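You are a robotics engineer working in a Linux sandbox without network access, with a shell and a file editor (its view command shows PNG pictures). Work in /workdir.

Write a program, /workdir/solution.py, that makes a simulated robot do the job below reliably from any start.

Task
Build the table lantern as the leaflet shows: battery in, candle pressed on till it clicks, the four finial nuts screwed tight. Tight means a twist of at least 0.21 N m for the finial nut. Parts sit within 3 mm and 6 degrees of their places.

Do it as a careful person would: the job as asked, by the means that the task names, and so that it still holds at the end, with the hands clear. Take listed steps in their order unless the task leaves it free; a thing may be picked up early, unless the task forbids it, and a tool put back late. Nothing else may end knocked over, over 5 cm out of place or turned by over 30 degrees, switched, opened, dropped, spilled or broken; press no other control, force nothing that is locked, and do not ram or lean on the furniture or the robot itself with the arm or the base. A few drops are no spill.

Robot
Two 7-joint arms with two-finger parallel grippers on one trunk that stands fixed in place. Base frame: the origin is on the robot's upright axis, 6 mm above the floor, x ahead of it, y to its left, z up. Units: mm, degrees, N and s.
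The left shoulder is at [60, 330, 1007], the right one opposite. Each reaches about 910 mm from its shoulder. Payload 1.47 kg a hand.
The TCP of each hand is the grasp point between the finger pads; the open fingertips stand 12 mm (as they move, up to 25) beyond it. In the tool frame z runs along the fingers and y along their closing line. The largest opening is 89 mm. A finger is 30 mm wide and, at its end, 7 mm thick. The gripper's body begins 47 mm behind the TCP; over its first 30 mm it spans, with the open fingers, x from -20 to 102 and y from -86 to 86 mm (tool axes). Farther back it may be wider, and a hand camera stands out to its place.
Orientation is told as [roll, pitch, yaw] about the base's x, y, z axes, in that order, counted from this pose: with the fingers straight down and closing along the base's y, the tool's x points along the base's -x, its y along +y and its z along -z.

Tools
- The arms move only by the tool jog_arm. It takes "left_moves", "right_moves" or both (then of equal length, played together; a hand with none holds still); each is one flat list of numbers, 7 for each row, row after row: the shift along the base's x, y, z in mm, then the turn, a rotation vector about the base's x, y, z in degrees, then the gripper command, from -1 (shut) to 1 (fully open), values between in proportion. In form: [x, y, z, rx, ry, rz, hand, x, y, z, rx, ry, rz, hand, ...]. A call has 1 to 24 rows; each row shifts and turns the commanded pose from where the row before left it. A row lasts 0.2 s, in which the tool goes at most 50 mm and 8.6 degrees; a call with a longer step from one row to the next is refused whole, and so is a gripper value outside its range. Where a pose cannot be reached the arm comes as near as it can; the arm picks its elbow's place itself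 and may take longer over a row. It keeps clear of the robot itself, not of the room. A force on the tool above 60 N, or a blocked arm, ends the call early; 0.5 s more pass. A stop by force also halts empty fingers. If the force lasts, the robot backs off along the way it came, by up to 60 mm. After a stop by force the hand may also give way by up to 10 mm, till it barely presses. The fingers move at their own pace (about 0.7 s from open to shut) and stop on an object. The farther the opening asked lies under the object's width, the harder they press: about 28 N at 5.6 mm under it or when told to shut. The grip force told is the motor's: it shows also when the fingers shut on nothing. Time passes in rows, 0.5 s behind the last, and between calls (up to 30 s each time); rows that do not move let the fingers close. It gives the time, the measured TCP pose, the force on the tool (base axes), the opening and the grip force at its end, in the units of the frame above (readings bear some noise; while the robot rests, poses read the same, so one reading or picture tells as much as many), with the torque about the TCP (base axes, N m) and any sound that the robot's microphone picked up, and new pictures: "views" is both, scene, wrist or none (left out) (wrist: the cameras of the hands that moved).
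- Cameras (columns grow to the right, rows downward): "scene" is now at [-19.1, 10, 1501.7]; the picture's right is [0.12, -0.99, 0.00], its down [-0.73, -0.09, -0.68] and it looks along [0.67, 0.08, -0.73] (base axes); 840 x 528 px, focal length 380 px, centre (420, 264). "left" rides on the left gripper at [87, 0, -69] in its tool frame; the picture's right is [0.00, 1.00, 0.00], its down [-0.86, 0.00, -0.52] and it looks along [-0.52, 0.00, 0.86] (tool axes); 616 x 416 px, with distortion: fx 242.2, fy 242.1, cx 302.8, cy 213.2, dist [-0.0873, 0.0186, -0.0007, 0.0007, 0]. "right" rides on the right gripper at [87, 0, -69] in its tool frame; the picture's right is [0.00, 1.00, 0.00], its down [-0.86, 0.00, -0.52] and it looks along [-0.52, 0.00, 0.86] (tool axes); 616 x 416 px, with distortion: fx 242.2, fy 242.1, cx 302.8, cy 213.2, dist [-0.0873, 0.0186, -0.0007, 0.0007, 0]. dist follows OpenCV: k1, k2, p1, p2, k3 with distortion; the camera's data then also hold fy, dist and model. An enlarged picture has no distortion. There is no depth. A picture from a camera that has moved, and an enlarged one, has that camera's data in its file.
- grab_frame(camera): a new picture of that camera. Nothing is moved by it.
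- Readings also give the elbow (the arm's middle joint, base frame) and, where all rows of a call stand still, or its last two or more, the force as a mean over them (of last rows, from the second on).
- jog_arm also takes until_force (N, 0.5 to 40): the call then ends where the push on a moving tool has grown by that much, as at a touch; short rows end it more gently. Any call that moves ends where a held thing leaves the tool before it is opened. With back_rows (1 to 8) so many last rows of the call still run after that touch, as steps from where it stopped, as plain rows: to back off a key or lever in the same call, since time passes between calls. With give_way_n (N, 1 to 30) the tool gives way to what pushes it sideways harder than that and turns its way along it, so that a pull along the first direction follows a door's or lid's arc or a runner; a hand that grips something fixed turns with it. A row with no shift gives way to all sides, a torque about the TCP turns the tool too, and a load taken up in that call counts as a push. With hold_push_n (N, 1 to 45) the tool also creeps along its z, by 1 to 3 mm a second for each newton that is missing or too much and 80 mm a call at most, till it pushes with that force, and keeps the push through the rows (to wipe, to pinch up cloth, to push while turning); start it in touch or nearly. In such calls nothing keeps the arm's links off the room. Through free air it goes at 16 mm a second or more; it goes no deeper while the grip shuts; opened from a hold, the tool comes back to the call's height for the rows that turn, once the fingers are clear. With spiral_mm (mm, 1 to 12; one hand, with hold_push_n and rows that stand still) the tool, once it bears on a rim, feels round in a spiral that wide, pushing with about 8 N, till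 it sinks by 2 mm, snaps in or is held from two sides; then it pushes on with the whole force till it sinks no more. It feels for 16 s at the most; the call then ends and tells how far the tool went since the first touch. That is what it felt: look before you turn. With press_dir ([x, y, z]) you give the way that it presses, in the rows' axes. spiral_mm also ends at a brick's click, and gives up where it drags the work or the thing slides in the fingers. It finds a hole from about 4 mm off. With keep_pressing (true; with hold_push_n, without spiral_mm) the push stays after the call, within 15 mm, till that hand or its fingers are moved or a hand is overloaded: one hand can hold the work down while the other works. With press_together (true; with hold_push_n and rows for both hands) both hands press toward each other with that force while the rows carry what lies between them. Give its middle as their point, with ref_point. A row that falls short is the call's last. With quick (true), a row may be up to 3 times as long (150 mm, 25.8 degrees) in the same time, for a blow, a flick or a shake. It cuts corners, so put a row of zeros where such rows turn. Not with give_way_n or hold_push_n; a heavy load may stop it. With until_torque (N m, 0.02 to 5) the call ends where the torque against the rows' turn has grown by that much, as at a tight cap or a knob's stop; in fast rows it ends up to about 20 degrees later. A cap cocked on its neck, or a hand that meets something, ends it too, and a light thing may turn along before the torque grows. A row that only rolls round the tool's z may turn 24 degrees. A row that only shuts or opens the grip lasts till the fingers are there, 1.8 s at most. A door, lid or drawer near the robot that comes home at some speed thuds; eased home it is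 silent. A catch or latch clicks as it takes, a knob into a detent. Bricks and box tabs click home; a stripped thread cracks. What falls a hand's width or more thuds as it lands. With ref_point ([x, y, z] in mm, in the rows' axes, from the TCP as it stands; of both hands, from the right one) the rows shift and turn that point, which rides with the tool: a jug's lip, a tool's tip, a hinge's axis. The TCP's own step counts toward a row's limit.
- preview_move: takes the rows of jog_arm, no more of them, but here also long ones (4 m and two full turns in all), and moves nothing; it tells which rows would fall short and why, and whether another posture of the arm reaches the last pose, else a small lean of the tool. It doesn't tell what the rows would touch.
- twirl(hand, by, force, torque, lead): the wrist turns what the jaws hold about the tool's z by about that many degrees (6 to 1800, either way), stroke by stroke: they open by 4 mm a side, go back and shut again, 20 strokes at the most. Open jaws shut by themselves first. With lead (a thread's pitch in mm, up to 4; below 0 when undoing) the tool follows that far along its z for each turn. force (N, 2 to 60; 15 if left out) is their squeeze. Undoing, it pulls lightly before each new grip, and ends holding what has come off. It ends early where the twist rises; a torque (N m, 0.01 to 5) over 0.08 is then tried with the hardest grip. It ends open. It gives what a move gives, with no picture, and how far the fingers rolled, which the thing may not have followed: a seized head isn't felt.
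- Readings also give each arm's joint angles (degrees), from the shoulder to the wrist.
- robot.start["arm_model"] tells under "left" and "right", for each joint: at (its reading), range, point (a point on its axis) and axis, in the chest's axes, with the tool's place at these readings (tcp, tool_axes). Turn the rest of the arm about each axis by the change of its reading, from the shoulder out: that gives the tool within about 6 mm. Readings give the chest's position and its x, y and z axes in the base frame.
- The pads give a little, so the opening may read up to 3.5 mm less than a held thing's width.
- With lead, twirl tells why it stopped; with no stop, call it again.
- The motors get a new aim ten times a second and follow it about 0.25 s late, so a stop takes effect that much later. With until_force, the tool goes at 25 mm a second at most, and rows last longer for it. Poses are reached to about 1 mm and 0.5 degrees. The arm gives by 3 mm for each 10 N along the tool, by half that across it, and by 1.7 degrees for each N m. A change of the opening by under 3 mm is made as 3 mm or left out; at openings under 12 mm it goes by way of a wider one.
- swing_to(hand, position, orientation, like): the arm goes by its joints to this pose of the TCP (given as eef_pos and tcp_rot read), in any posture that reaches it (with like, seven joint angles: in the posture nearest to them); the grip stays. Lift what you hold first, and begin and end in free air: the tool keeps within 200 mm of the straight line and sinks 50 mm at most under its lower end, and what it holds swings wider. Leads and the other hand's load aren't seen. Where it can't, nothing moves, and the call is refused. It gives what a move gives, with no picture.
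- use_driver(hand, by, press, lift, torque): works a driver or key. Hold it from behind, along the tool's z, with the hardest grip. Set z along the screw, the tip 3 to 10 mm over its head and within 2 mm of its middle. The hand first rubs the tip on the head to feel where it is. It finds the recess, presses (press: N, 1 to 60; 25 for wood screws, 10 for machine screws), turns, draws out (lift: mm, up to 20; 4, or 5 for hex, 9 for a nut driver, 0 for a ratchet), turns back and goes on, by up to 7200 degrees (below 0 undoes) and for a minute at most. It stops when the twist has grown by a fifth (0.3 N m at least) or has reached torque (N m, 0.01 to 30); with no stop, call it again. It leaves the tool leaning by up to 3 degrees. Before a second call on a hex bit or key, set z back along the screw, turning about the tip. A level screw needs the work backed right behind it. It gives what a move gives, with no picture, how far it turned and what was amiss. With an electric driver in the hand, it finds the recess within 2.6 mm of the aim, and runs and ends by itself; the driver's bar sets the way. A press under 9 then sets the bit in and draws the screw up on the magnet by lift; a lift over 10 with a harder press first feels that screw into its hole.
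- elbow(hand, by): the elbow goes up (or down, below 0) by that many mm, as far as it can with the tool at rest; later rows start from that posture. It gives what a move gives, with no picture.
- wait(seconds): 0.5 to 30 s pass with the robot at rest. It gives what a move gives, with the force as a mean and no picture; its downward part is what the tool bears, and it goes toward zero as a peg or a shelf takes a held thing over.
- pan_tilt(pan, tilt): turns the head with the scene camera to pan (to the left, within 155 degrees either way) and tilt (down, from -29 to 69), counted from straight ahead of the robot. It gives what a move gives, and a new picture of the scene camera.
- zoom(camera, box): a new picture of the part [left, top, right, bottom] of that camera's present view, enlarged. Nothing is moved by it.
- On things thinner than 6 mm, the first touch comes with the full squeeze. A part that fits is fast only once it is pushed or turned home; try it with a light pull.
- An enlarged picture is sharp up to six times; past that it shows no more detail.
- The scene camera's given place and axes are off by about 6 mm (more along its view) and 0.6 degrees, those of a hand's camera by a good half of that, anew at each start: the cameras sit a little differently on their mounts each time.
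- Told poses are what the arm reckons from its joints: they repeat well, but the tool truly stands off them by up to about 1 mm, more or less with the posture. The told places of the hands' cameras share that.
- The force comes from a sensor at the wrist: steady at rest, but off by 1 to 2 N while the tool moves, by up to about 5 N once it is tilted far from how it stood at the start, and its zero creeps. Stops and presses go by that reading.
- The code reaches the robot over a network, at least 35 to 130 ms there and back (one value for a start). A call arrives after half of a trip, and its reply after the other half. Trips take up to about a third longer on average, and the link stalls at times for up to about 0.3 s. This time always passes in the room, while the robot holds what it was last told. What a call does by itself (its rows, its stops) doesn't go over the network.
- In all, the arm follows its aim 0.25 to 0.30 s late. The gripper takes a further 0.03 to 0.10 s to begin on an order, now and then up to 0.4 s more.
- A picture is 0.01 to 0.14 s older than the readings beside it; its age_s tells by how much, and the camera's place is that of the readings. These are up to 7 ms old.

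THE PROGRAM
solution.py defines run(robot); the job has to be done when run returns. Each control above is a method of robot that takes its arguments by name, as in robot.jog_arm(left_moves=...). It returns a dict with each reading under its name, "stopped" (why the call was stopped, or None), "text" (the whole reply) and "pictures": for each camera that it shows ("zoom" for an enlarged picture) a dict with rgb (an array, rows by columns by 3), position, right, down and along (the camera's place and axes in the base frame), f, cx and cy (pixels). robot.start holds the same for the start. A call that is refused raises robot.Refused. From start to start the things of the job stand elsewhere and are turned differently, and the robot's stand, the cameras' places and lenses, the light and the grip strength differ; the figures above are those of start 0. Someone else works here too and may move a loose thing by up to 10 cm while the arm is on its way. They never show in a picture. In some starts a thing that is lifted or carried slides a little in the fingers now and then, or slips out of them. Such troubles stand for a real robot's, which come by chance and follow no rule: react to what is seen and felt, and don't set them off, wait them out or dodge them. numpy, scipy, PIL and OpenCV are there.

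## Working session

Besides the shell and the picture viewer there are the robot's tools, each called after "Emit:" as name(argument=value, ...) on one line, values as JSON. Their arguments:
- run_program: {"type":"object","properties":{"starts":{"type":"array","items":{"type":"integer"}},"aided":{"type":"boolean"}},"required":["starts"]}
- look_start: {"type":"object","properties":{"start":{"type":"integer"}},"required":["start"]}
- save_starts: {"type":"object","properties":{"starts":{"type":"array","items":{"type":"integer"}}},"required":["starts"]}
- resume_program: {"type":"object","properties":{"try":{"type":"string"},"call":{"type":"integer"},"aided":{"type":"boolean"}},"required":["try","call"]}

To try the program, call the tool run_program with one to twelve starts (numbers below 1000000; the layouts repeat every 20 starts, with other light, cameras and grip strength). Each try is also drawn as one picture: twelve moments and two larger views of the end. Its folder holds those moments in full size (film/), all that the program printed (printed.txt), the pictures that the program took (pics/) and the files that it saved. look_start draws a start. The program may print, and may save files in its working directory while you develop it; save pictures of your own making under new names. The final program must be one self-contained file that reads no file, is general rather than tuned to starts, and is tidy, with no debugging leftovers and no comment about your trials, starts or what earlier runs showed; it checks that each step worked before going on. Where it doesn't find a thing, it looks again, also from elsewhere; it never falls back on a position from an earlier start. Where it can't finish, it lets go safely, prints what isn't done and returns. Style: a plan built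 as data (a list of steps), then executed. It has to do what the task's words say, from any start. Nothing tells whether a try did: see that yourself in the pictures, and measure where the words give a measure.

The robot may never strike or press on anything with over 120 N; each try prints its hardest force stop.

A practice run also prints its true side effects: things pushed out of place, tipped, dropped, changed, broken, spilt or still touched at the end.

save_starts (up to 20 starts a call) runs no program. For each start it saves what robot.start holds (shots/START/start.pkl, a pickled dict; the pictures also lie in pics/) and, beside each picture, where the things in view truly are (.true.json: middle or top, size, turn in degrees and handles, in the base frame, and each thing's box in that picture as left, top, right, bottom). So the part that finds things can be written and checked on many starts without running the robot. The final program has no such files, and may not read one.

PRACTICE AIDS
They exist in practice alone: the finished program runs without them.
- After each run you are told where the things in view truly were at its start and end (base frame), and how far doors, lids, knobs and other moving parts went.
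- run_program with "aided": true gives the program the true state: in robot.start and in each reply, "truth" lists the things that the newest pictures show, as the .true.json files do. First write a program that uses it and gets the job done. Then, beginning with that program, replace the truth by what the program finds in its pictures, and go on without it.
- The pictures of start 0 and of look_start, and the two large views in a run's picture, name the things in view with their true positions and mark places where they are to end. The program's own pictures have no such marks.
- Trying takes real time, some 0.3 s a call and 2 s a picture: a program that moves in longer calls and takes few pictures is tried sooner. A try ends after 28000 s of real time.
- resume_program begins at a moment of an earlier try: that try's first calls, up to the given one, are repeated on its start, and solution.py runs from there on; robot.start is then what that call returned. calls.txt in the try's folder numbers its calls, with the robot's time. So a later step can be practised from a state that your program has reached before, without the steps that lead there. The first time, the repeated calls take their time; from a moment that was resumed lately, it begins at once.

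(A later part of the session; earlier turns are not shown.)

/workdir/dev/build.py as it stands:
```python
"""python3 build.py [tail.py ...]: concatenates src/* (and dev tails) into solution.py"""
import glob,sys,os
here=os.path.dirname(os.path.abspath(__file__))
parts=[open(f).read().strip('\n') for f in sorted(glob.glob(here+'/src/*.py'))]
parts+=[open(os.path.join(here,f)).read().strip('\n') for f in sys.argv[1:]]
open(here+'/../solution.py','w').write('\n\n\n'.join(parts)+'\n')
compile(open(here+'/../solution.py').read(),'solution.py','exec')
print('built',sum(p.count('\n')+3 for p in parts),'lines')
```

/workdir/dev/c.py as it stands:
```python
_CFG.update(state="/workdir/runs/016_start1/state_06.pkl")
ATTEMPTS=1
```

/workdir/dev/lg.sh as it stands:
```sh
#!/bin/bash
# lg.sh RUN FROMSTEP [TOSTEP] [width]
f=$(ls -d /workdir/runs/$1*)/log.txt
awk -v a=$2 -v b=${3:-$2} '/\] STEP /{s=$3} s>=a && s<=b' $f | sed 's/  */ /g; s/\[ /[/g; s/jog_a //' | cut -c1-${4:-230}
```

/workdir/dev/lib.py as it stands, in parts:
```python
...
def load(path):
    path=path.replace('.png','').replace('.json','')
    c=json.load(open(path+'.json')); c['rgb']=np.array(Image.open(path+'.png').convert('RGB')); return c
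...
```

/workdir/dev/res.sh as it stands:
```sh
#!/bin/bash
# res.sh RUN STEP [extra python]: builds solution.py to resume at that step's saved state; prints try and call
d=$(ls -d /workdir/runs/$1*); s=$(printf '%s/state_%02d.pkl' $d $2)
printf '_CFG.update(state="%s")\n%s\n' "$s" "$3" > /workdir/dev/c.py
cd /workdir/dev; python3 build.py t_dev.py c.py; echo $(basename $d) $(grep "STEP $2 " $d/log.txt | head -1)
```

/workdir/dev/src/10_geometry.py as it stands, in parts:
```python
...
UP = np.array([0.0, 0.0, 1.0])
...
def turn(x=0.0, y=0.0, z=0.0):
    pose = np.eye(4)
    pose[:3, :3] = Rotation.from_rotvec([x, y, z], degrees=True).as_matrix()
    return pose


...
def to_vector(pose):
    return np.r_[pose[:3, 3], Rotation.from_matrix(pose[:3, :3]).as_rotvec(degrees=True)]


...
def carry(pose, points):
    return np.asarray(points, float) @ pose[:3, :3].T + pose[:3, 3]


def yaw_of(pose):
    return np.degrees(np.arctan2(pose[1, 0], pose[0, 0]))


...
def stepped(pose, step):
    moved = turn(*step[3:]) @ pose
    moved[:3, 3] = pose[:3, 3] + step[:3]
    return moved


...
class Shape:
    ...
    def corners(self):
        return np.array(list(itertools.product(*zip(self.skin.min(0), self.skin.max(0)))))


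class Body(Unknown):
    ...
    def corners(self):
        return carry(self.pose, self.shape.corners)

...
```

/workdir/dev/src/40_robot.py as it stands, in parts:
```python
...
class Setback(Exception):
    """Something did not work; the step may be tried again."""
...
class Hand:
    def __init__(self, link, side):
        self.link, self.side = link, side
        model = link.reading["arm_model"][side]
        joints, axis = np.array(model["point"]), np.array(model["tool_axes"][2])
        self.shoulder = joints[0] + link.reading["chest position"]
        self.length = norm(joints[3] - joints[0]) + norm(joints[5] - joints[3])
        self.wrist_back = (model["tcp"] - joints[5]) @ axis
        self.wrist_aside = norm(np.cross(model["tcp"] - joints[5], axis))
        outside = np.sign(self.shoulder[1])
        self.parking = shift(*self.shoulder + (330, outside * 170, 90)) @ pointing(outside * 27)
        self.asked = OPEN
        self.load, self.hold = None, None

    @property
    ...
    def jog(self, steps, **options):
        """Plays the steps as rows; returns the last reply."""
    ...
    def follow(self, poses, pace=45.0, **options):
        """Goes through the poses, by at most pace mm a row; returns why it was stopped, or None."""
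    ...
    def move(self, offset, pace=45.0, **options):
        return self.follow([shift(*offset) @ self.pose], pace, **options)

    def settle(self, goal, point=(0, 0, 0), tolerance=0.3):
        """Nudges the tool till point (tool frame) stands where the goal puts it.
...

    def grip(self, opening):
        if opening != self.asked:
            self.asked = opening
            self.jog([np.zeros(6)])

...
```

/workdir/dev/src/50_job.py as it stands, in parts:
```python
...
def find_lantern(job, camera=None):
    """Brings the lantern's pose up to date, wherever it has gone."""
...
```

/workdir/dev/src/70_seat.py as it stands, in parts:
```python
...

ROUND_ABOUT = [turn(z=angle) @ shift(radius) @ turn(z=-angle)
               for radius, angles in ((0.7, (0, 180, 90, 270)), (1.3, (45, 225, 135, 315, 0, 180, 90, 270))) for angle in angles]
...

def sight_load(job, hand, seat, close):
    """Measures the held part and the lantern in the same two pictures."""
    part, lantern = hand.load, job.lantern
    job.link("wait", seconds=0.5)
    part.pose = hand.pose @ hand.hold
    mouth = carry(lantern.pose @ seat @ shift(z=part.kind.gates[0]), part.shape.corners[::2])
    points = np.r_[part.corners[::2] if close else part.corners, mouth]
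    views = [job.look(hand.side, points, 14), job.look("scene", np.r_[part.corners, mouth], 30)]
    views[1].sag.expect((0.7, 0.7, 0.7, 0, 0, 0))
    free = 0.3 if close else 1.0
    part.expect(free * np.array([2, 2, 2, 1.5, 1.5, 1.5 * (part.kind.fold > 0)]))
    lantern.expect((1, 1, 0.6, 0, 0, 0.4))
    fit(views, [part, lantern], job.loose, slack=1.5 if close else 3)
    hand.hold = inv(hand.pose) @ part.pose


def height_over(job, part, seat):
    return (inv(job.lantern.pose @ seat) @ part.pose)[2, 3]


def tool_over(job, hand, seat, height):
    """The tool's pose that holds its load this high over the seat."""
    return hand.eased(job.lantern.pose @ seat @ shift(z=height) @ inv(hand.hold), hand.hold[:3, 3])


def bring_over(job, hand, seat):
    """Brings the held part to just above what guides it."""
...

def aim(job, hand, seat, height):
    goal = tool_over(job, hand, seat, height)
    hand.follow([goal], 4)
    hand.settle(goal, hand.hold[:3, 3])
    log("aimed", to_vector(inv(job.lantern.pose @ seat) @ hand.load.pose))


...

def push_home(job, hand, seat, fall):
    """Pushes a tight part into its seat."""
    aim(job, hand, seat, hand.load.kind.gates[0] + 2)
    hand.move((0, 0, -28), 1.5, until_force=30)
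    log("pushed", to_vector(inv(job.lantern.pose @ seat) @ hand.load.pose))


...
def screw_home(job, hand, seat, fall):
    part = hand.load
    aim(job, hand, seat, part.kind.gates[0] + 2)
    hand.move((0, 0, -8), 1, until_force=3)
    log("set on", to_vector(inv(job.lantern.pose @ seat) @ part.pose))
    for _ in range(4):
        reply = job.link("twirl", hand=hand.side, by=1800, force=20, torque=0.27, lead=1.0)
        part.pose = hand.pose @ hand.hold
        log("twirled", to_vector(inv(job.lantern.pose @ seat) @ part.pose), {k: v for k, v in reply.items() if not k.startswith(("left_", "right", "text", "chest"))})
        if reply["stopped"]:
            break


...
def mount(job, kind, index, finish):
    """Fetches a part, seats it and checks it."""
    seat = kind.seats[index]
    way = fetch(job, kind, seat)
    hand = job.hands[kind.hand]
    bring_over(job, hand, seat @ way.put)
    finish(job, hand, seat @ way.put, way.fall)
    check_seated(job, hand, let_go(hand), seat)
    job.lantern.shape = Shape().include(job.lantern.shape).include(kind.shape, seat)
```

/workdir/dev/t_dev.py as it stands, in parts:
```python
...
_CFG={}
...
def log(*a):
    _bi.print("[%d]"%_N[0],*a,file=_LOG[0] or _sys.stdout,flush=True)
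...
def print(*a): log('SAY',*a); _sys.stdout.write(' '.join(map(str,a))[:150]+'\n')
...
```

View /workdir/runs/017_start1/dbg_0394_fit.jpg

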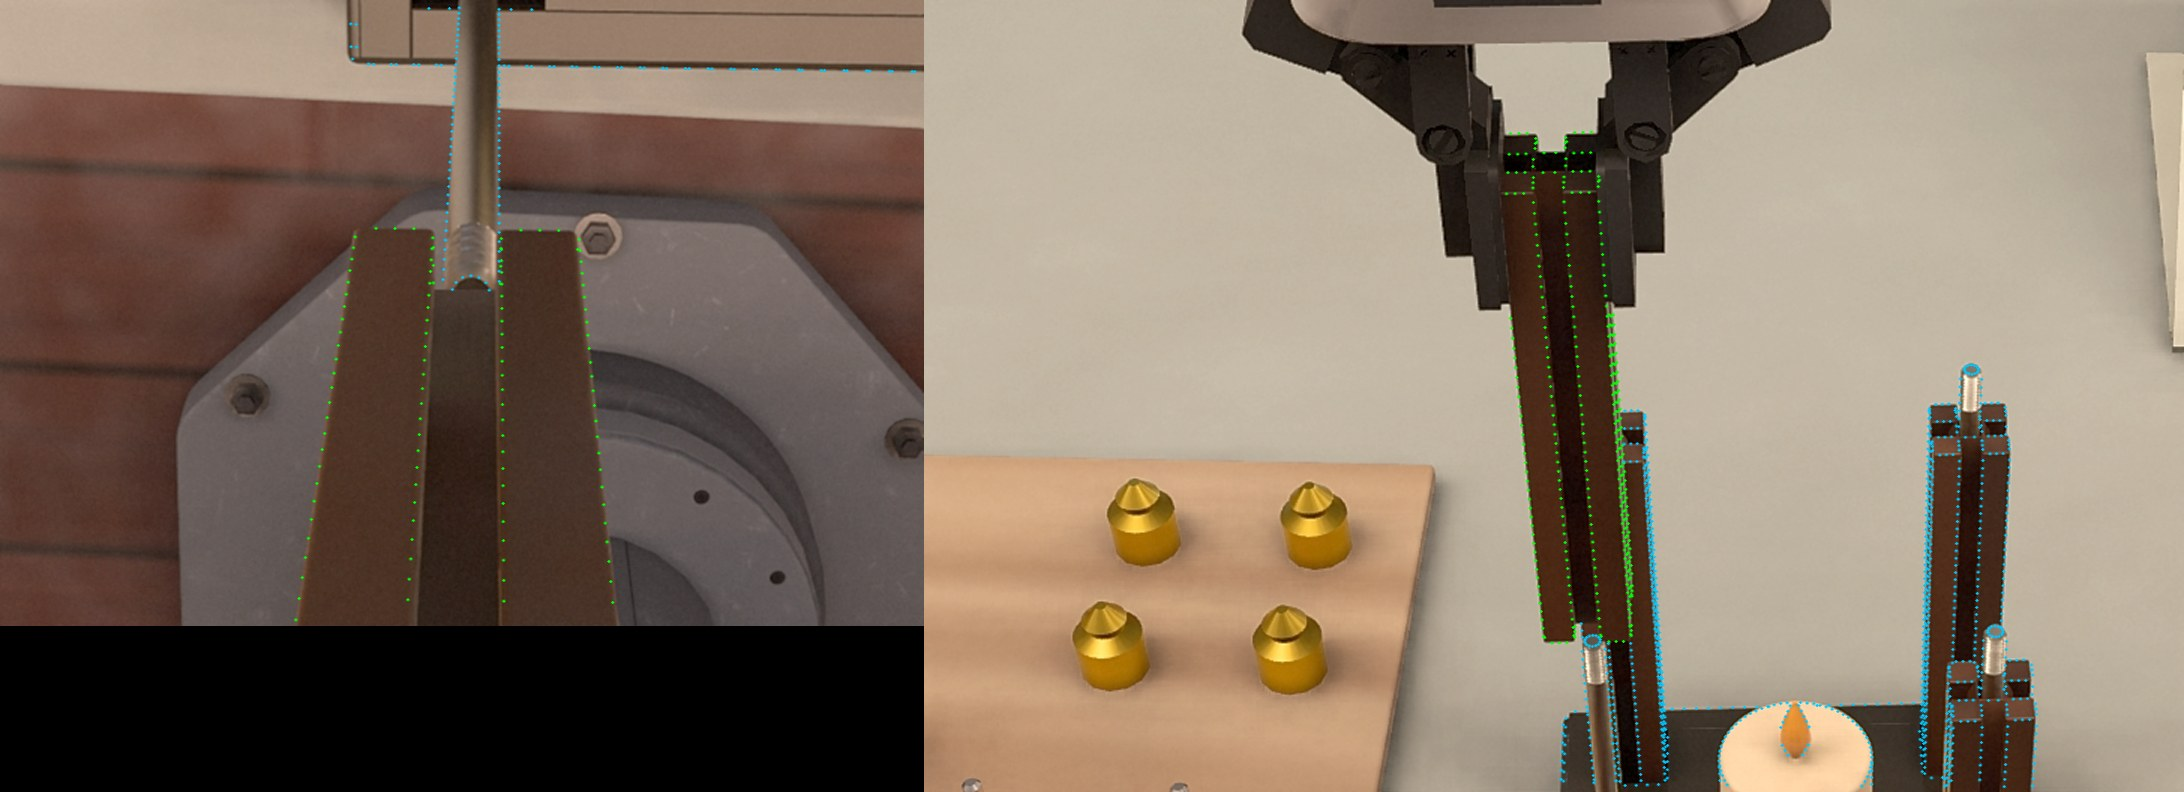

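```bash
cd /workdir/dev; python3 - <<'E'
p='src/70_seat.py'; s=open(p).read()
a=s.index('ROUND_ABOUT'); b=s.index('def sight_load')
s=s[:a].rstrip('\n')+'\n\n'+s[b:]
a=s.index('def aim('); b=s.index('def push_home')
s=s[:a]+'''def aim(job, hand, seat):
    """Sets the held part exactly over the mouth of its guide."""
    goal = tool_over(job, hand, seat, hand.load.kind.gates[0] + 2.5)
    hand.follow([goal], 4)
    hand.settle(goal, hand.hold[:3, 3])
    hand.tare = hand.force
    log("aimed", to_vector(inv(job.lantern.pose @ seat) @ hand.load.pose))


def lower(job, hand, seat, height):
    """Lowers the held part along its guide."""
    for _ in range(4):
        hand.relax()
        far = height_over(job, hand.load, seat) - height
        if far < 1.5 or not hand.move((0, 0, -far), 5, until_force=5):
            return
    raise Setback(f"the {hand.load.kind.name} sticks on its way down")


def wriggle(hand, radius, guided):
    """Presses lightly and leads the held part's foot round a small loop; a guided part is swayed about the grip."""
    start, foot = hand.pose, hand.load.place
    size = norm(hand.load.shape.corners[-1, :2])
    poses = []
    for index in range(11):
        offset = carry(turn(z=45 * index + 100 * radius), (radius * (0 < index < 10), 0, 0))
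        twist = min(30 * radius / size, 2.5) * np.sin(0.4 * np.pi * index) * (hand.load.kind.fold > 0)
        sway = np.degrees(np.cross(offset, UP) / (start[2, 3] - foot[2])) if guided else np.zeros(3)
        poses.append(stepped(start, np.r_[offset * (not guided) - 2 * UP, sway + twist * UP]))
    hand.follow(poses)


def pass_gate(job, hand, seat, gate):
    """Gets the held part into a guide, feeling for it where it is blocked."""
    part, guided = hand.load, gate < hand.load.kind.gates[0]
    for radius in (1.0, 1.5, 2.0, 1.2, 2.5, 3.0, None):
        hand.move((0, 0, min(gate - 4 - height_over(job, part, seat), -1)), 1, until_force=3)
        log("gate", gate, radius, to_vector(inv(job.lantern.pose @ seat) @ part.pose), hand.force - hand.tare)
        if height_over(job, part, seat) < gate - 2:
            return
        if radius:
            hand.relax()
            wriggle(hand, radius, guided)
    raise Setback(f"the {part.kind.name} does not go in")


def set_home(job, hand, seat, fall):
    """Guides the part down to its seat, or as far as the hand can follow it."""
    part = hand.load
    for gate in part.kind.gates:
        lower(job, hand, seat, gate + 3)
        pass_gate(job, hand, seat, gate)
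    lower(job, hand, seat, fall or 4)
    if not fall and height_over(job, part, seat) > 1:
        hand.move((0, 0, -8), 1, until_force=4)
    log("lowered", to_vector(inv(job.lantern.pose @ seat) @ part.pose), hand.force - hand.tare)
    if height_over(job, part, seat) > fall + 2.2:
        raise Setback(f"the {part.kind.name} does not go down")


'''+s[b:]
s=s.replace("    aim(job, hand, seat, hand.load.kind.gates[0] + 2)\n","").replace("    aim(job, hand, seat, part.kind.gates[0] + 2)\n","")
s=s.replace("    bring_over(job, hand, seat @ way.put)\n","    bring_over(job, hand, seat @ way.put)\n    aim(job, hand, seat @ way.put)\n")
open(p,'w').write(s)
p='src/40_robot.py'; s=open(p).read()
s=s.replace('''        self.load, self.hold = None, None
''','''        self.load, self.hold, self.tare = None, None, np.zeros(3)
''')
s=s.replace('''    def grip(self, opening):''','''    def relax(self):
        """Gives way to what pushes the tool sideways."""
        for _ in range(4):
            push = (self.force - self.tare) * (1, 1, 0)
            if norm(push) < 1.3:
                break
            self.jog([np.r_[0.25 * push * min(1, 5 / norm(push)), 0, 0, 0], np.zeros(6)])

    def grip(self, opening):''')
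open(p,'w').write(s)
E
./res.sh 017 7 "ATTEMPTS=1
def _pre(job):
    for h in job.hands.values(): h.tare=h.force
_CFG['pre']=_pre"; sed -n 315,319p ../runs/017*/calls.txt | cut -c1-150; head -3 ../runs/017*/calls.txt
```

```text
built 1509 lines
017_start1 [317] STEP 7 post 3 t 421.2 cpu 2 real 69
315 421.2 s wait
316 421.2 s zoom
317 421.4 s zoom
318 424.1 s jog_arm
319 425.2 s wait
1 3.5 s swing_to
2 7.2 s swing_to
3 8.3 s pan_tilt
```

Emit:
resume_program(try="017_start1", call=317)

```text
start 1: the program ran to its end; ended at 1696 s after 514 calls; force stops 0; side effects: none; picture: runs/018_start1/film.png
truly, at the start (base frame, mm): lantern base middle [793.0, 23.0, 842.0], turned -98.0 degrees; lantern battery middle [773.0, 326.0, 769.0], turned -91.0 degrees; grooved post middle [617.0, 284.0, 828.0], turned -91.0 degrees; skirt board middle [593.0, -259.0, 776.0], turned -85.0 degrees; lattice panel middle [604.0, -383.0, 808.0], turned -85.0 degrees; grooved post middle [616.0, 219.0, 828.0], turned -91.0 degrees; skirt board middle [643.0, -254.0, 776.0], turned -85.0 degrees; lattice panel middle [654.0, -378.0, 808.0], turned -85.0 degrees; grooved post middle [552.0, 285.0, 828.0], turned -91.0 degrees; skirt board middle [693.0, -250.0, 776.0], turned -85.0 degrees; lattice panel middle [704.0, -373.0, 808.0], turned -85.0 degrees; grooved post middle [551.0, 220.0, 828.0], turned -91.0 degrees; skirt board middle [742.0, -245.0, 776.0], turned -85.0 degrees; lattice panel middle [754.0, -369.0, 808.0], turned -85.0 degrees; top frame middle [599.0, 392.0, 771.0], turned -91.0 degrees; lantern roof middle [749.0, 414.0, 780.0], turned -91.0 degrees
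truly, at the end (base frame, mm): lantern base middle [588.0, 24.0, 842.0], turned -86.0 degrees; grooved post middle [532.0, 73.0, 844.0], turned -85.0 degrees; skirt board middle [639.0, 28.0, 796.0], turned 94.0 degrees; lattice panel middle [640.0, 28.0, 864.0], turned 94.0 degrees; grooved post middle [539.0, -31.0, 844.0], turned -88.0 degrees; skirt board middle [584.0, 76.0, 796.0], turned -176.0 degrees; lattice panel middle [584.0, 76.0, 864.0], turned 4.0 degrees; grooved post middle [636.0, 80.0, 844.0], turned -86.0 degrees; skirt board middle [591.0, -27.0, 796.0], turned -176.0 degrees; lattice panel middle [592.0, -27.0, 864.0], turned 4.0 degrees; grooved post middle [643.0, -24.0, 844.0], turned -86.0 degrees; skirt board middle [536.0, 20.0, 796.0], turned -85.0 degrees; lattice panel middle [536.0, 21.0, 864.0], turned 94.0 degrees; top frame middle [588.0, 24.0, 919.0], turned -86.0 degrees; lantern roof middle [588.0, 25.0, 938.0], turned -117.0 degrees; electric candle middle [588.0, 24.0, 818.0], turned -87.0 degrees
The lantern is built.
```

View /workdir/runs/018_start1/film.png

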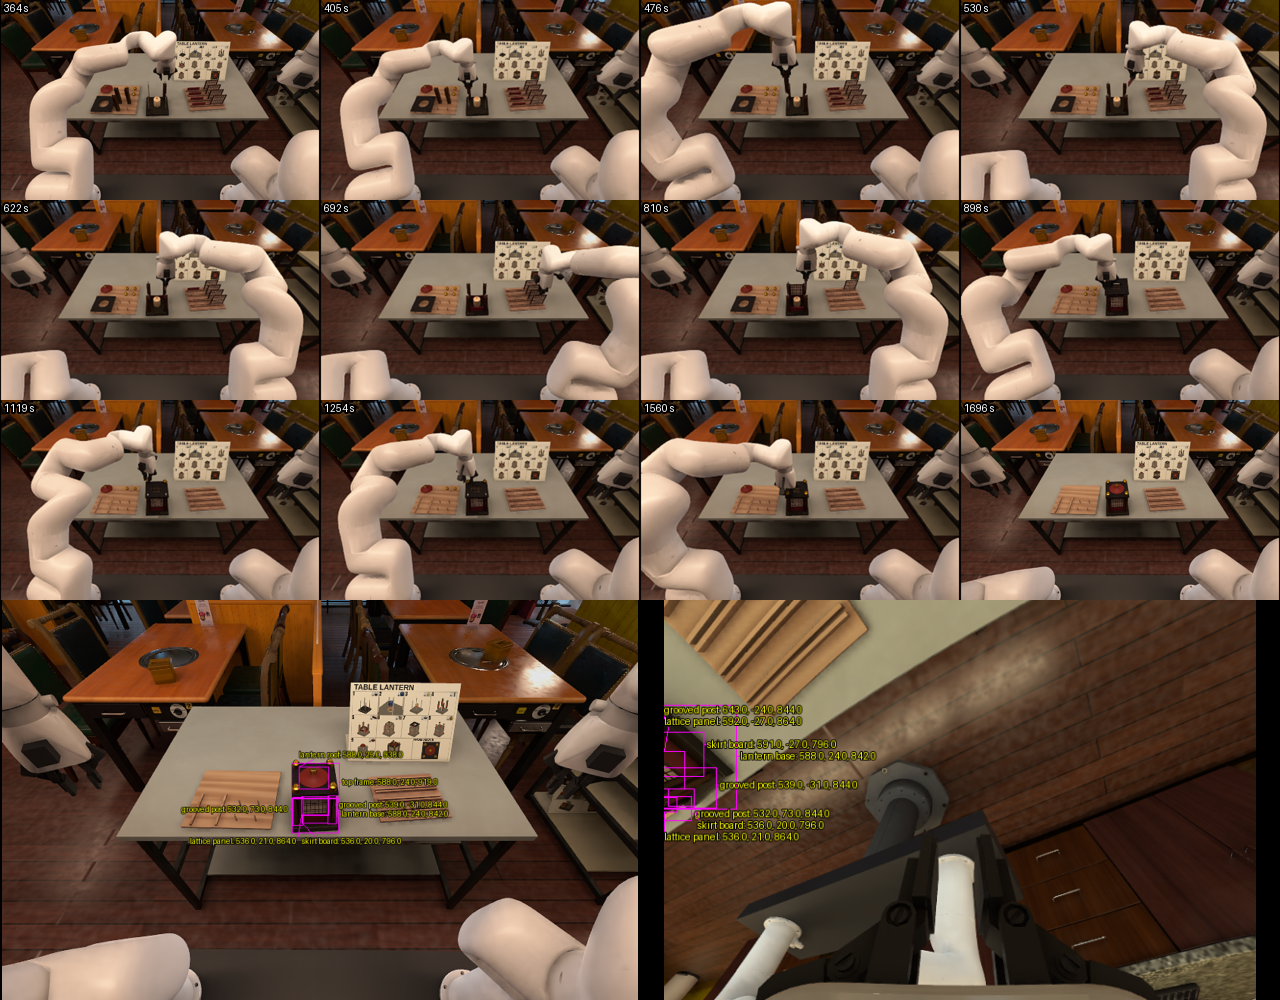

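```bash
cd /workdir; dev/lg.sh 018 7 17 150 | grep -v '\] \. ' | grep -v 'fit lantern' | grep -E 'STEP|gate|seated|lowered|SAY|track' | cut -c1-125
```

```text
[317] STEP 7 post 3 t 421.4 cpu 1 real 0
[320] track post (8, 5) sup 0.77 [615.01 218.83 757.68 0. 0. -0.76] moved [-0.26 0.23 -0.2 0. 0. -0.14]
[343] gate 162 1.0 [-0.02 0.29 158.1 -0.07 0.06 0.1 ] [0. -0.1 0.4]
[346] gate 4 1.0 [-0.33 0.1 0.6 -0.07 0.06 0.1 ] [-0.1 -0.2 1.5]
[346] lowered [-0.33 0.1 0.6 -0.07 0.06 0.1 ] [-0.1 -0.2 1.5]
[351] seated post [-0.32 0.24 -0.24 0.09 -0.2 0.64] 0.7288290301960215
[351] STEP 8 post 4 t 462.7 cpu 2 real 48
[354] track post (8, 5) sup 0.80 [616.18 284.01 757.79 0. -0. -0.61] moved [0.2 0.41 -0.1 0. -0. 0.01]
[373] gate 162 1.0 [-0.31 0.01 157.7 -0.36 0.05 0.17] [-0.1 0. -0.2]
[376] gate 4 1.0 [-0.57 -0.37 5.79 -0.06 0.05 0.17] [-0.3 0. 0.1]
[378] gate 4 1.5 [-0.56 0.52 0.69 -0.06 0.15 0.27] [0.2 -0.3 0.8]
[378] lowered [-0.56 0.52 0.69 -0.06 0.15 0.27] [0.2 -0.3 0.8]
[383] seated post [-0.56 0.17 -0.13 -0.01 -0.1 0.61] 0.6917605710937282
[383] STEP 9 skirt board 1 t 505.3 cpu 4 real 105
[389] track board (8, 5) sup 0.80 [592.25 -260.21 757.34 0.18 0.2 94.86] moved [-1.47 0.59 -0.26 0.24 0. -0.46]
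[406] gate 136 1.0 [-0.1 -0.23 131.8 0.08 0.06 0.08] [0.1 -0.1 -0.2]
[407] lowered [-0.68 0.25 13.8 0.18 0.06 0.18] [0.1 0.5 0.5]
[412] seated skirt board [1.11 0.28 -0.9 0.47 -0.57 1.17] 0.9385971504801186
[412] STEP 10 skirt board 2 t 550.8 cpu 5 real 151
[416] track board (8, 5) sup 0.85 [642.12 -255.97 757.2 -0.49 -0.53 95.39] moved [-1.88 0.55 -0.4 -0.64 -0. 0.06]
[434] gate 136 1.0 [-0.15 0.12 132.49 -0. -0.11 0.01] [0.1 -0.1 0.3]
[435] lowered [-0.16 -0.18 12.49 -0. -0.11 0.01] [-0.1 0.1 0.1]
[440] seated skirt board [0.62 -0.19 -5.03 0.05 0.01 0.14] 0.9135087858094755
[440] STEP 11 skirt board 3 t 594.7 cpu 7 real 192
[443] track board (8, 5) sup 0.83 [692.22 -251.14 757.29 -0.25 -0.27 95.42] moved [-1.71 0.21 -0.31 -0.33 -0. 0.1 ]
[463] gate 136 1.0 [0.38 0.59 132.88 0.17 0.08 0.12] [0.1 0.1 -0.1]
[464] lowered [-0.24 0.04 12.18 0.07 0.08 0.12] [-1.2 0.4 -0.3]
[469] seated skirt board [0.69 0.04 -4.87 0.02 0.03 0.21] 0.8955493634465777
[469] STEP 12 skirt board 4 t 636.5 cpu 8 real 234
[472] track board (8, 5) sup 0.84 [741.56 -246.4 757.34 -0.08 -0.09 95.16] moved [-1.58 0.65 -0.26 -0.11 -0. -0.16]
[498] gate 136 1.0 [0.23 -0.53 132.47 0.28 0.21 -0.03] [0.2 -0.1 0. ]
[499] lowered [-0.37 -0.4 11.87 0.28 0.21 -0.03] [0.1 -0.1 0.2]
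[504] seated skirt board [-0.44 -0.56 -0.25 -0.55 0.53 0.26] 0.8854345721203862
[504] STEP 13 lattice panel 1 t 682.1 cpu 9 real 281
[508] track panel (8, 5) sup 0.76 [604.68 -382.83 757.69 -0.08 -0.09 95.1 ] moved [-0.71 -0.4 0.09 -0.11 0. -0.22]
[531] gate 100 1.0 [-0.25 -0.48 96.69 0. 0.09 0.18] [0.4 0.1 0.3]
[533] lowered [0.73 -0.74 0.09 0. -0.01 -0.22] [0.4 0. 0.7]
[538] seated lattice panel [0.82 0.03 0.13 0.39 -0.06 -0.02] 0.9258285797655034
[538] STEP 14 lattice panel 2 t 731.8 cpu 11 real 330
[542] track panel (8, 5) sup 0.73 [654.38 -377.75 757.58 -0.14 -0.16 95.26] moved [-0.26 -0.36 -0.02 -0.19 -0. -0.07]
[566] gate 100 1.0 [0.18 0.08 95.26 0.03 -0.06 0.04] [0. -0.2 -0.1]
[568] lowered [0.29 0.07 -0.24 0.03 0.04 0.04] [0.1 0.1 0.8]
[573] seated lattice panel [1.29 0.78 1.59 0.36 0.45 -0.11] 0.8656652849709187
[573] STEP 15 lattice panel 3 t 780.6 cpu 12 real 374
[576] track panel (8, 5) sup 0.82 [703.98 -373.33 757.58 0.1 0.11 95.3 ] moved [-0.47 -0.16 -0.03 0.13 -0. -0.03]
[598] gate 100 1.0 [-0.1 -0.14 96.24 0.06 -0.25 -0.01] [0. 0. 0.2]
[600] lowered [0.71 -0.28 -0.46 0.06 -0.15 -0.01] [0. 0.1 1.1]
[605] seated lattice panel [-0.78 -2.43 1.63 -1.57 -0.44 0.01] 0.8076551170122241
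[605] STEP 16 lattice panel 4 t 821.4 cpu 14 real 417
[608] track panel (8, 5) sup 0.82 [753.71 -368.76 757.61 0.17 0.18 95.38] moved [-0.53 -0.1 0.01 0.22 0. 0.06]
[632] gate 100 1.0 [0.68 -0.12 96.34 0.39 -0.19 -0.47] [-0.1 -0.1 0. ]
[634] lowered [0.14 -0.23 0.23 -0.01 0.01 0.03] [-0.4 -0.3 1.1]
[639] seated lattice panel [-0.05 0.38 -0.32 0.42 0.15 0.32] 0.9086449930779449
[639] STEP 17 top frame t 871.1 cpu 15 real 470
[644] track frame (8, 5) sup 0.83 [598.33 392.12 765.59 0. -0. -1.04] moved [-0.31 0.32 -0.3 0. 0. -0.42]
[661] gate 22 1.0 [0.32 0.51 17.44 -0.06 0.07 0.21] [-0.1 0.1 -0.3]
[663] lowered [0.13 -0.08 -0.06 -0.06 -0.03 0.21] [0.2 -0.2 1. ]
[668] seated top frame [0.21 0.22 -0.52 0.02 0.09 0.36] 0.8190472101865687
```

```bash
cd /workdir; dev/lg.sh 018 18 18 700 | tail -32; dev/lg.sh 018 19 23 420 | grep -v '\] \. ' | grep -E 'STEP|gate|seated|lowered|SAY|twirl|set on|END'; cat runs/018*/printed.txt
```

```text
[679] . l 2 [0.1 0.3 -0.6] t 921.8 [693.8, 198.2, 785.7] [0.3, 0.1, 179.4] F [0.4, 0.3, 0.5] w 35.5 
[680] . l 2 [0.3 -0.3 0.2] t 922.8 [694.9, 197.2, 786.0] [0.3, 0.1, 179.4] F [0.3, 0.4, 0.6] w 35.5 
[681] . l 1 [0. 0. 0.] t 923.8 [695.0, 197.3, 786.1] [0.3, 0.1, 179.4] F [0.4, 0.6, 0.6] w 22.7 
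[682] . l 3 [0. 0. 14.] t 925.0 [694.5, 197.6, 800.5] [0.3, 0.1, 179.4] F [0.5, 0.3, -0.5] w 22.7 
[683] . l 14 [-52.9 -221.8 181.6] t 928.4 [641.2, -25.1, 981.8] [0.1, 0.9, 152.4] F [-0.3, -0.2, -0.3] w 22.7 
[684] . wait l 1 [0. 0. 0.] {'seconds': 0.5} t 929.4 [641.7, -24.5, 982.0] [0.1, 0.9, 152.5] F [0.4, 0.2, -0.1] w 22.7 
[686] fit nut sup [0.78 0.85] [641.69 -24.3 955.41 0.23 -0.77 -27.52] moved [0.24 0.23 1.37 0.2 0.11 0. ]
[686] fit lantern sup [0.62 0.76] [587.5 25.87 747.95 0. 0. 2.71] moved [0.35 0.4 -0.21 0. 0. 0.26]
[687] . l 5 [0.6 0.7 -9.5] {'until_force': 5} t 931.5 [642.0, -23.2, 972.3] [0.5, 0.3, 152.5] F [0.6, 0.4, -0.1] w 22.7 
[688] . wait l 1 [0. 0. 0.] {'seconds': 0.5} t 932.6 [642.1, -23.0, 972.5] [0.5, 0.3, 152.5] F [0.5, 0.2, -0.2] w 22.7 
[690] fit nut sup [0.8 0.84] [641.45 -23.19 945.45 -0.24 0.03 -27.52] moved [-0.11 -0.46 -0.45 -0.24 0.06 -0. ]
[690] fit lantern sup [0.6 0.76] [587.3 25.92 747.46 0. 0. 2.71] moved [-0.2 0.06 -0.49 0. 0. 0. ]
[691] . l 2 [0.2 -0.5 -7.5] t 934.0 [642.8, -23.5, 965.1] [0.4, 0.3, 153.0] F [0.4, 0.0, 0.0] w 22.7 
[692] . l 1 [0. 0. 0.] t 934.8 [642.7, -23.6, 965.3] [0.5, 0.3, 153.0] F [0.5, 0.2, -0.1] w 22.7 
[693] . l 2 [-0.2 0.1 -0.2] t 935.8 [642.7, -23.6, 965.2] [0.5, 0.3, 153.0] F [0.4, 0.3, -0.2] w 22.7 
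[694] . l 2 [-0.2 0.1 -0.1] t 936.8 [642.7, -23.6, 965.2] [0.4, 0.3, 153.0] F [0.4, 0.2, -0.2] w 22.7 
[695] . l 2 [-0.2 0.1 -0.1] t 937.8 [642.4, -23.6, 964.9] [0.5, 0.3, 153.0] F [0.4, 0.3, -0.3] w 22.7 
[695] aimed [0.16 -0.19 14.4 -0.23 -0.03 0.27]
[696] . l 8 [0. 0. -8.] {'until_force': 3} t 940.1 [642.2, -24.0, 957.6] [0.5, 0.3, 153.0] F [0.1, 0.0, 0.9] w 22.7 STOP 8 (left hand): on the row's line, as far along as the tool got
[696] set on [0.16 -0.63 7.1 -0.23 -0.03 0.27]
[697] . twirl l 1 [0. 0. 0.] {'by': 1800, 'force': 20, 'torque': 0.27, 'lead': 1.0} t 1001.5 [643.2, -24.0, 956.4] [0.1, 0.1, -17.8] F [0.2, 0.5, 0.3] w 35.2 fingers rolled: 1070.0 | strokes: 7
[697] twirled [2.07 0.68 5.9 0.28 -0.22 -170.53] {'stopped': None, 't': 1001.5, 'head pan, tilt': [-0.1, 47.9], 'fingers rolled': 1070.0, 'strokes': 7, 'pictures': {}}
[698] . twirl l 1 [0. 0. 0.] {'by': 1800, 'force': 20, 'torque': 0.27, 'lead': 1.0} t 1060.5 [643.3, -24.5, 955.1] [-0.4, 0.2, -18.5] F [0.2, 0.7, 0.5] w 35.2 fingers rolled: 900.0 | strokes: 6
[698] twirled [2.38 0.03 4.59 0.18 -0.99 -171.22] {'stopped': None, 't': 1060.5, 'head pan, tilt': [-0.1, 47.9], 'fingers rolled': 900.0, 'strokes': 6, 'pictures': {}}
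[699] . twirl l 1 [0. 0. 0.] {'by': 1800, 'force': 20, 'torque': 0.27, 'lead': 1.0} t 1091.9 [643.4, -24.5, 954.2] [0.3, 0.0, 139.6] F [0.1, 0.9, 0.6] w 34.9 fingers rolled: 189.0 | strokes: 4 | stopped: the twist at the wrist rose to the torque asked for
[699] twirled [1.24 -0.28 3.7 -0. 0.27 -13.13] {'stopped': 'the twist at the wrist rose to the torque asked for', 't': 1091.9, 'head pan, tilt': [-0.1, 47.9], 'fingers rolled': 189.0, 'strokes': 4, 'pictures': {}}
[700] . l 1 [0. 0. 0.] t 1092.7 [643.4, -24.5, 954.2] [0.3, 0.0, 139.6] F [0.1, 0.8, 0.6] w 34.9 
[701] . l 2 [0. 0. 42.3] t 1094.5 [643.4, -24.5, 995.8] [-0.1, 3.0, 139.6] F [0.0, 0.4, 0.5] w 34.9 
[702] . wait l 1 [0. 0. 0.] {'seconds': 0.5} t 1095.6 [643.5, -24.6, 996.0] [-0.1, 3.0, 139.6] F [0.1, 0.5, 0.4] w 34.9 
[704] fit nut sup [0.83 0.87] [642.77 -24.23 924.2 -0.14 0.37 2.71] moved [1.05 -0.72 0.75 -0.13 0.37 0. ]
[704] fit lantern sup [0.59 0.81] [588.51 25.66 747.33 0. 0. 2.94] moved [1.2 -0.32 -0.13 0. 0. 0.24]
[704] seated finial nut [-0.37 -0.61 0.88 -0.13 0.37 -0.24] 0.8495195318351034
[704] STEP 19 finial nut 2 tight t 1095.6 cpu 18 real 804
[728] set on [0.12 0.29 6.65 0.01 0.24 0.17]
[729] twirled [-0.75 0.93 5.05 -0.04 1.03 -170.03] {'stopped': None, 't': 1186.4, 'head pan, tilt': [-0.1, 47.9], 'fingers rolled': 1070.0, 'strokes': 7, 'pictures': {}}
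[730] twirled [0.09 0.42 3.74 1.02 -0.68 -170.73] {'stopped': None, 't': 1253.6, 'head pan, tilt': [-0.1, 47.9], 'fingers rolled': 1080.0, 'strokes': 7, 'pictures': {}}
[731] twirled [1.73 -0.12 3.46 -0.49 -0.36 -27.33] {'stopped': 'the twist at the wrist rose to the torque asked for', 't': 1275.3, 'head pan, tilt': [-0.1, 47.9], 'fingers rolled': 29.0, 'strokes': 2, 'pictures': {}}
[736] seated finial nut [0.22 -0.45 0.92 0.04 0.14 -0.26] 0.8639309657336737
[736] STEP 20 finial nut 3 tight t 1278.1 cpu 20 real 1026
[757] set on [-0.34 -0.31 11.72 -0.19 0.04 -0.19]
[758] twirled [-1.22 0.09 9.72 -0.36 0.8 179.31] {'stopped': None, 't': 1366.1, 'head pan, tilt': [-0.1, 47.9], 'fingers rolled': 1080.0, 'strokes': 7, 'pictures': {}}
[759] twirled [0.07 0.26 7.02 0.1 -0.3 178.71] {'stopped': None, 't': 1435.7, 'head pan, tilt': [-0.1, 47.9], 'fingers rolled': 1080.0, 'strokes': 7, 'pictures': {}}
[760] twirled [-0.34 -0.54 6.32 -1.18 0.32 22.01] {'stopped': 'the twist at the wrist rose to the torque asked for', 't': 1468.2, 'head pan, tilt': [-0.1, 47.9], 'fingers rolled': 206.0, 'strokes': 4, 'pictures': {}}
[765] seated finial nut [-0.48 0.17 0.65 0.05 0.19 -0.07] 0.8294781317452464
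[765] STEP 21 finial nut 4 tight t 1470.8 cpu 21 real 1264
[788] set on [-0.04 0.12 6.73 0.14 -0.22 0.12]
[789] twirled [-1.1 0.14 4.23 0.04 -1.2 -160.28] {'stopped': None, 't': 1560.0, 'head pan, tilt': [-0.1, 47.9], 'fingers rolled': 1060.0, 'strokes': 7, 'pictures': {}}
[790] twirled [-2.16 -2.57 1.23 -0.93 0.22 -160.48] {'stopped': None, 't': 1628.6, 'head pan, tilt': [-0.1, 47.9], 'fingers rolled': 1080.0, 'strokes': 7, 'pictures': {}}
[791] twirled [-1.42 -2.93 1.72 -0.28 0.57 4.52] {'stopped': 'the twist at the wrist rose to the torque asked for', 't': 1647.8, 'head pan, tilt': [-0.1, 47.9], 'fingers rolled': 10.0, 'strokes': 2, 'pictures': {}}
[796] seated finial nut [-0.24 0.32 0.75 0.15 0.08 -0.97] 0.8127371257232319
[796] STEP 22 roof t 1650.7 cpu 23 real 1521
[824] gate 8 1.0 [0.29 -0.44 3.87 0.18 -0.06 -0.01] [-0.1 0.2 -0.1]
[825] lowered [0.34 0.32 -0.43 0.18 -0.16 -0.01] [0.1 -0.1 1.5]
[830] seated roof [0.2 0.21 -0.17 -0.11 -0.13 -0.06] 0.7846609495788438
[830] STEP 23 hands clear t 1691.2 cpu 24 real 1556
[831] SAY The lantern is built.
[831] END t 1696.1 cpu 24 real 1559
The lantern is built.
```

```bash
cd /workdir/dev; cat > c.py <<'E'
def _pre(job):
    h=job.hands['left']; job.busy='left'
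    def T(): return np.array(job.link.reading['left_wrist_torque'])
    log('start',T(),h.force,job.link.reading["left joints allow a turn about the tool's z of"])
    h.asked=36; h.grip(0); h.jog([np.zeros(6)]*2)
    log('shut',T(),h.force,h.opening,job.link.reading['left_finger_force'])
    for k in range(22):
        h.jog([np.r_[0,0,0,0,0,-1.5 if k<10 else -4],np.zeros(6)])
        log('turn yaw %.1f'%yaw_of(h.pose),T(),h.force,job.link.sounds)
        if k%7==6: find_lantern(job)
    h.grip(36); log('open',T())
    find_lantern(job)
    for tq in (0.4,0.6,0.9):
        r=job.link('twirl',hand='left',by=90,force=40,torque=tq,lead=1.0)
        log('twirl',tq,r['stopped'],r['fingers rolled'],job.link.sounds); find_lantern(job)
_CFG.update(state="/workdir/runs/018_start1/state_19.pkl",pre=_pre,until=0)
E
python3 build.py t_dev.py c.py
```

```text
built 1520 lines
```

Emit:
resume_program(try="018_start1", call=700)

```text
start 1: the program ran to its end; ended at 1163 s after 35 calls; force stops 0; side effects: none; picture: runs/019_start1/film.png
truly, at the start (base frame, mm): lantern base middle [793.0, 23.0, 842.0], turned -98.0 degrees; lantern battery middle [773.0, 326.0, 769.0], turned -91.0 degrees; grooved post middle [617.0, 284.0, 828.0], turned -91.0 degrees; skirt board middle [593.0, -259.0, 776.0], turned -85.0 degrees; lattice panel middle [604.0, -383.0, 808.0], turned -85.0 degrees; grooved post middle [616.0, 219.0, 828.0], turned -91.0 degrees; skirt board middle [643.0, -254.0, 776.0], turned -85.0 degrees; lattice panel middle [654.0, -378.0, 808.0], turned -85.0 degrees; grooved post middle [552.0, 285.0, 828.0], turned -91.0 degrees; skirt board middle [693.0, -250.0, 776.0], turned -85.0 degrees; lattice panel middle [704.0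, -373.0, 808.0], turned -85.0 degrees; grooved post middle [551.0, 220.0, 828.0], turned -91.0 degrees; skirt board middle [742.0, -245.0, 776.0], turned -85.0 degrees; lattice panel middle [754.0, -369.0, 808.0], turned -85.0 degrees; top frame middle [599.0, 392.0, 771.0], turned -91.0 degrees; lantern roof middle [749.0, 414.0, 780.0], turned -91.0 degrees
truly, at the end (base frame, mm): lantern base middle [589.0, 25.0, 842.0], turned -88.0 degrees; grooved post middle [536.0, 75.0, 844.0], turned -87.0 degrees; skirt board middle [641.0, 27.0, 796.0], turned 92.0 degrees; lattice panel middle [642.0, 27.0, 864.0], turned 92.0 degrees; grooved post middle [539.0, -29.0, 844.0], turned -90.0 degrees; skirt board middle [587.0, 77.0, 796.0], turned -178.0 degrees; lattice panel middle [588.0, 77.0, 864.0], turned 2.0 degrees; grooved post middle [640.0, 79.0, 844.0], turned -88.0 degrees; skirt board middle [591.0, -27.0, 796.0], turned -178.0 degrees; lattice panel middle [592.0, -27.0, 864.0], turned 2.0 degrees; grooved post middle [644.0, -25.0, 844.0], turned -88.0 degrees; skirt board middle [538.0, 23.0, 796.0], turned -87.0 degrees; lattice panel middle [538.0, 24.0, 864.0], turned 92.0 degrees; top frame middle [590.0, 25.0, 919.0], turned -88.0 degrees; lantern roof middle [749.0, 414.0, 780.0], turned -91.0 degrees; electric candle middle [589.0, 25.0, 818.0], turned -89.0 degrees
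The lantern is built.
```

```bash
cd /workdir; grep -v '\]  *\. ' runs/019*/log.txt | cut -c1-200
```

```text
[704] start [-0.13  0.02  0.03] [0.1 0.8 0.6] [170.0, -190.0]
[706] shut [-0.18 -0.08 -0.06] [-0.5  0.7  0.7] 22.7 27.6
[707] turn yaw -41.6 [-0.28  0.15  0.24] [0.5 1.  0.5] []
[708] turn yaw -42.8 [ 0.04 -0.01  0.27] [0.3 0.2 0.3] []
[709] turn yaw -44.2 [-0.11  0.1   0.29] [0.1 0.4 0.7] []
[710] turn yaw -45.9 [-0.12  0.02  0.23] [-1.   0.4  1. ] []
[711] turn yaw -47.3 [-0.16  0.09  0.29] [0.3 0.2 0.4] []
[712] turn yaw -48.9 [-0.07  0.06  0.25] [-0.2  0.6  0.6] []
[713] turn yaw -50.3 [-0.12  0.14  0.28] [0.2 0.4 0.7] []
[714] track lantern (12, 6) sup 0.69 [590.1   24.92 747.     0.     0.     2.6 ] moved [ 1.55 -0.82 -0.33  0.   -0.   -0.35]
[715] turn yaw -51.8 [0.   0.03 0.25] [0.  0.1 0.4] []
[716] turn yaw -53.5 [-0.06 -0.03  0.29] [0.  0.3 0.4] []
[717] turn yaw -54.9 [-0.12  0.08  0.38] [0.  0.4 0.3] []
[718] turn yaw -58.9 [-0.08  0.06  0.34] [0.1 0.4 0.1] []
[719] turn yaw -62.7 [-0.07  0.15  0.35] [0.2 0.5 0.7] []
[720] turn yaw -66.9 [-0.05  0.15  0.34] [-0.4  1.4  1.1] []
[721] turn yaw -70.6 [-0.14  0.12  0.44] [-0.3  0.9  0.9] []
[722] track lantern (12, 6) sup 0.72 [590.38  25.03 746.61   0.     0.     2.59] moved [ 0.28  0.09 -0.39  0.   -0.   -0.  ]
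[723] turn yaw -74.8 [-0.11  0.08  0.41] [ 0.9 -0.1  0.7] []
[724] turn yaw -78.7 [-0.13 -0.01  0.36] [0.5 0.1 0.3] []
[725] turn yaw -82.8 [-0.14  0.26  0.3 ] [1.1 0.  0.4] []
[726] turn yaw -86.9 [-0.1   0.26  0.28] [0.7 0.6 0.4] []
[727] turn yaw -90.8 [-0.12  0.1   0.31] [0.5 0.8 0.6] []
[728] turn yaw -94.8 [-0.08 -0.13  0.21] [0.  0.1 0.2] []
[729] turn yaw -98.9 [-0.08  0.    0.21] [-0.6  1.1  0.8] []
[730] track lantern (12, 6) sup 0.73 [590.67  25.15 746.23   0.     0.     2.65] moved [ 0.3   0.11 -0.37  0.   -0.    0.06]
[731] turn yaw -102.8 [-0.08  0.24  0.23] [0.4 0.5 0.4] []
[732] open [-0.1   0.03  0.03]
[733] track lantern (12, 6) sup 0.73 [590.88  25.2  745.98   0.     0.     2.65] moved [ 0.21  0.04 -0.26  0.   -0.   -0.  ]
[734] twirl 0.4 the twist at the wrist rose to the torque asked for 1.0 []
[735] track lantern (12, 6) sup 0.73 [591.03  25.18 745.78   0.     0.     2.64] moved [ 0.15 -0.03 -0.2   0.   -0.   -0.01]
[736] twirl 0.6 None 90.0 []
[737] track lantern (12, 6) sup 0.72 [590.9   24.96 746.     0.     0.     2.4 ] moved [-0.14 -0.22  0.22  0.   -0.   -0.24]
[738] twirl 0.9 None 90.0 []
[739] track lantern (12, 6) sup 0.71 [590.89  25.   746.     0.     0.     2.21] moved [-0.    0.05  0.    0.   -0.   -0.19]
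[739] SAY The lantern is built.
[739] END t 1162.9 cpu 4 real 148
```

```bash
cd /workdir; grep -l -i nut shots/*/pics/*.true.json start0/pics/* 2>/dev/null | head; cat shots/*/pics/*.true.json | grep -o '"name": "[^"]*"' | sort | uniq -c; python3 -c "
import json,glob
f=sorted(glob.glob('shots/0/pics/*scene*.true.json'))[0]
print(open(f).read()[:600])"; grep -E 'twirl' runs/019*/log.txt | cut -c1-400
```

```text
start0/pics/000_right.png
    240 "name": "grooved post"
     60 "name": "lantern base"
     60 "name": "lantern battery"
     60 "name": "lantern roof"
    240 "name": "lattice panel"
    240 "name": "skirt board"
     60 "name": "top frame"
{"time_s": 0.0, "things": [{"name": "lantern base", "centre": [764.0, 26.0, 828.0], "size": [150.0, 150.0, 188.0], "yaw": -81.0, "tilt": 0, "foot_top_z": [734.0, 922.0], "box": [421, 184, 479, 269]}, {"name": "lantern battery", "centre": [758.0, 348.0, 754.0], "size": [30.0, 30.0, 21.0], "yaw": -75.0, "tilt": 0, "foot_top_z": [744.0, 765.0], "box": [332, 232, 343, 238]}, {"name": "grooved post", "centre": [620.0, 265.0, 814.0], "size": [22.0, 22.0, 140.0], "yaw": -75.0, "tilt": 0, "foot_top_z": [744.0, 884.0], "box": [342, 237, 359, 281]}, {"name": "skirt board", "centre": [600.0, -175.0, 762.
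[734]   . twirl l 1 [0. 0. 0.] {'by': 90, 'force': 40, 'torque': 0.4, 'lead': 1.0} t 1131.0 [643.1, -24.7, 954.2] [0.2, 0.1, 73.1] F [0.3, 0.5, 0.5] w 34.6 fingers rolled: 1.0 | strokes: 2 | stopped: the twist at the wrist rose to the torque asked for
[734] twirl 0.4 the twist at the wrist rose to the torque asked for 1.0 []
[736]   . twirl l 1 [0. 0. 0.] {'by': 90, 'force': 40, 'torque': 0.6, 'lead': 1.0} t 1140.8 [643.4, -24.8, 954.2] [0.1, 0.1, -16.9] F [0.5, 0.5, 0.4] w 34.6 fingers rolled: 90.0 | strokes: 2
[736] twirl 0.6 None 90.0 []
[738]   . twirl l 1 [0. 0. 0.] {'by': 90, 'force': 40, 'torque': 0.9, 'lead': 1.0} t 1162.9 [643.0, -24.9, 954.3] [0.1, 0.0, 13.6] F [0.3, 0.4, 0.6] w 33.9 fingers rolled: 90.0 | strokes: 2
[738] twirl 0.9 None 90.0 []
```

```bash
cd /workdir/dev; cat > c.py <<'E'
def _pre(job):
    h=job.hands['left']; job.busy='left'
    def T(): return np.array(job.link.reading['left_wrist_torque'])
    def tr():
        r=job.link('zoom',camera='left',box=[200,100,400,235])
        return [(t['name'],t['centre'],t['yaw']) for t in r.get('truth',[]) if 'nut' in t['name']]
    log('start',T(),h.force,job.link.reading["left joints allow a turn about the tool's z of"],tr())
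    log([t['name'] for t in job.link('grab_frame',camera='left').get('truth',[])])
    h.asked=36; h.jog([np.r_[0,0,0,0,0,20]]*6); h.grip(0); h.jog([np.zeros(6)]*2)
    log('shut',T(),h.force,h.opening,job.link.reading['left_finger_force'])
    for k in range(36):
        h.jog([np.r_[0,0,0,0,0,-3],np.zeros(6),np.zeros(6),np.zeros(6)])
        log('turn yaw %.1f'%yaw_of(h.pose),T(),h.force,job.link.sounds,tr() if k%4==0 else '')
    h.grip(36); log('open',T()); h.grip(0)
    for k in range(24):
        h.jog([np.r_[0,0,0,0,0,3],np.zeros(6),np.zeros(6),np.zeros(6)])
        log('back yaw %.1f'%yaw_of(h.pose),T(),h.force,job.link.sounds)
_CFG.update(state="/workdir/runs/018_start1/state_20.pkl",pre=_pre,until=0)
E
python3 build.py t_dev.py c.py
```

```text
built 1522 lines
```

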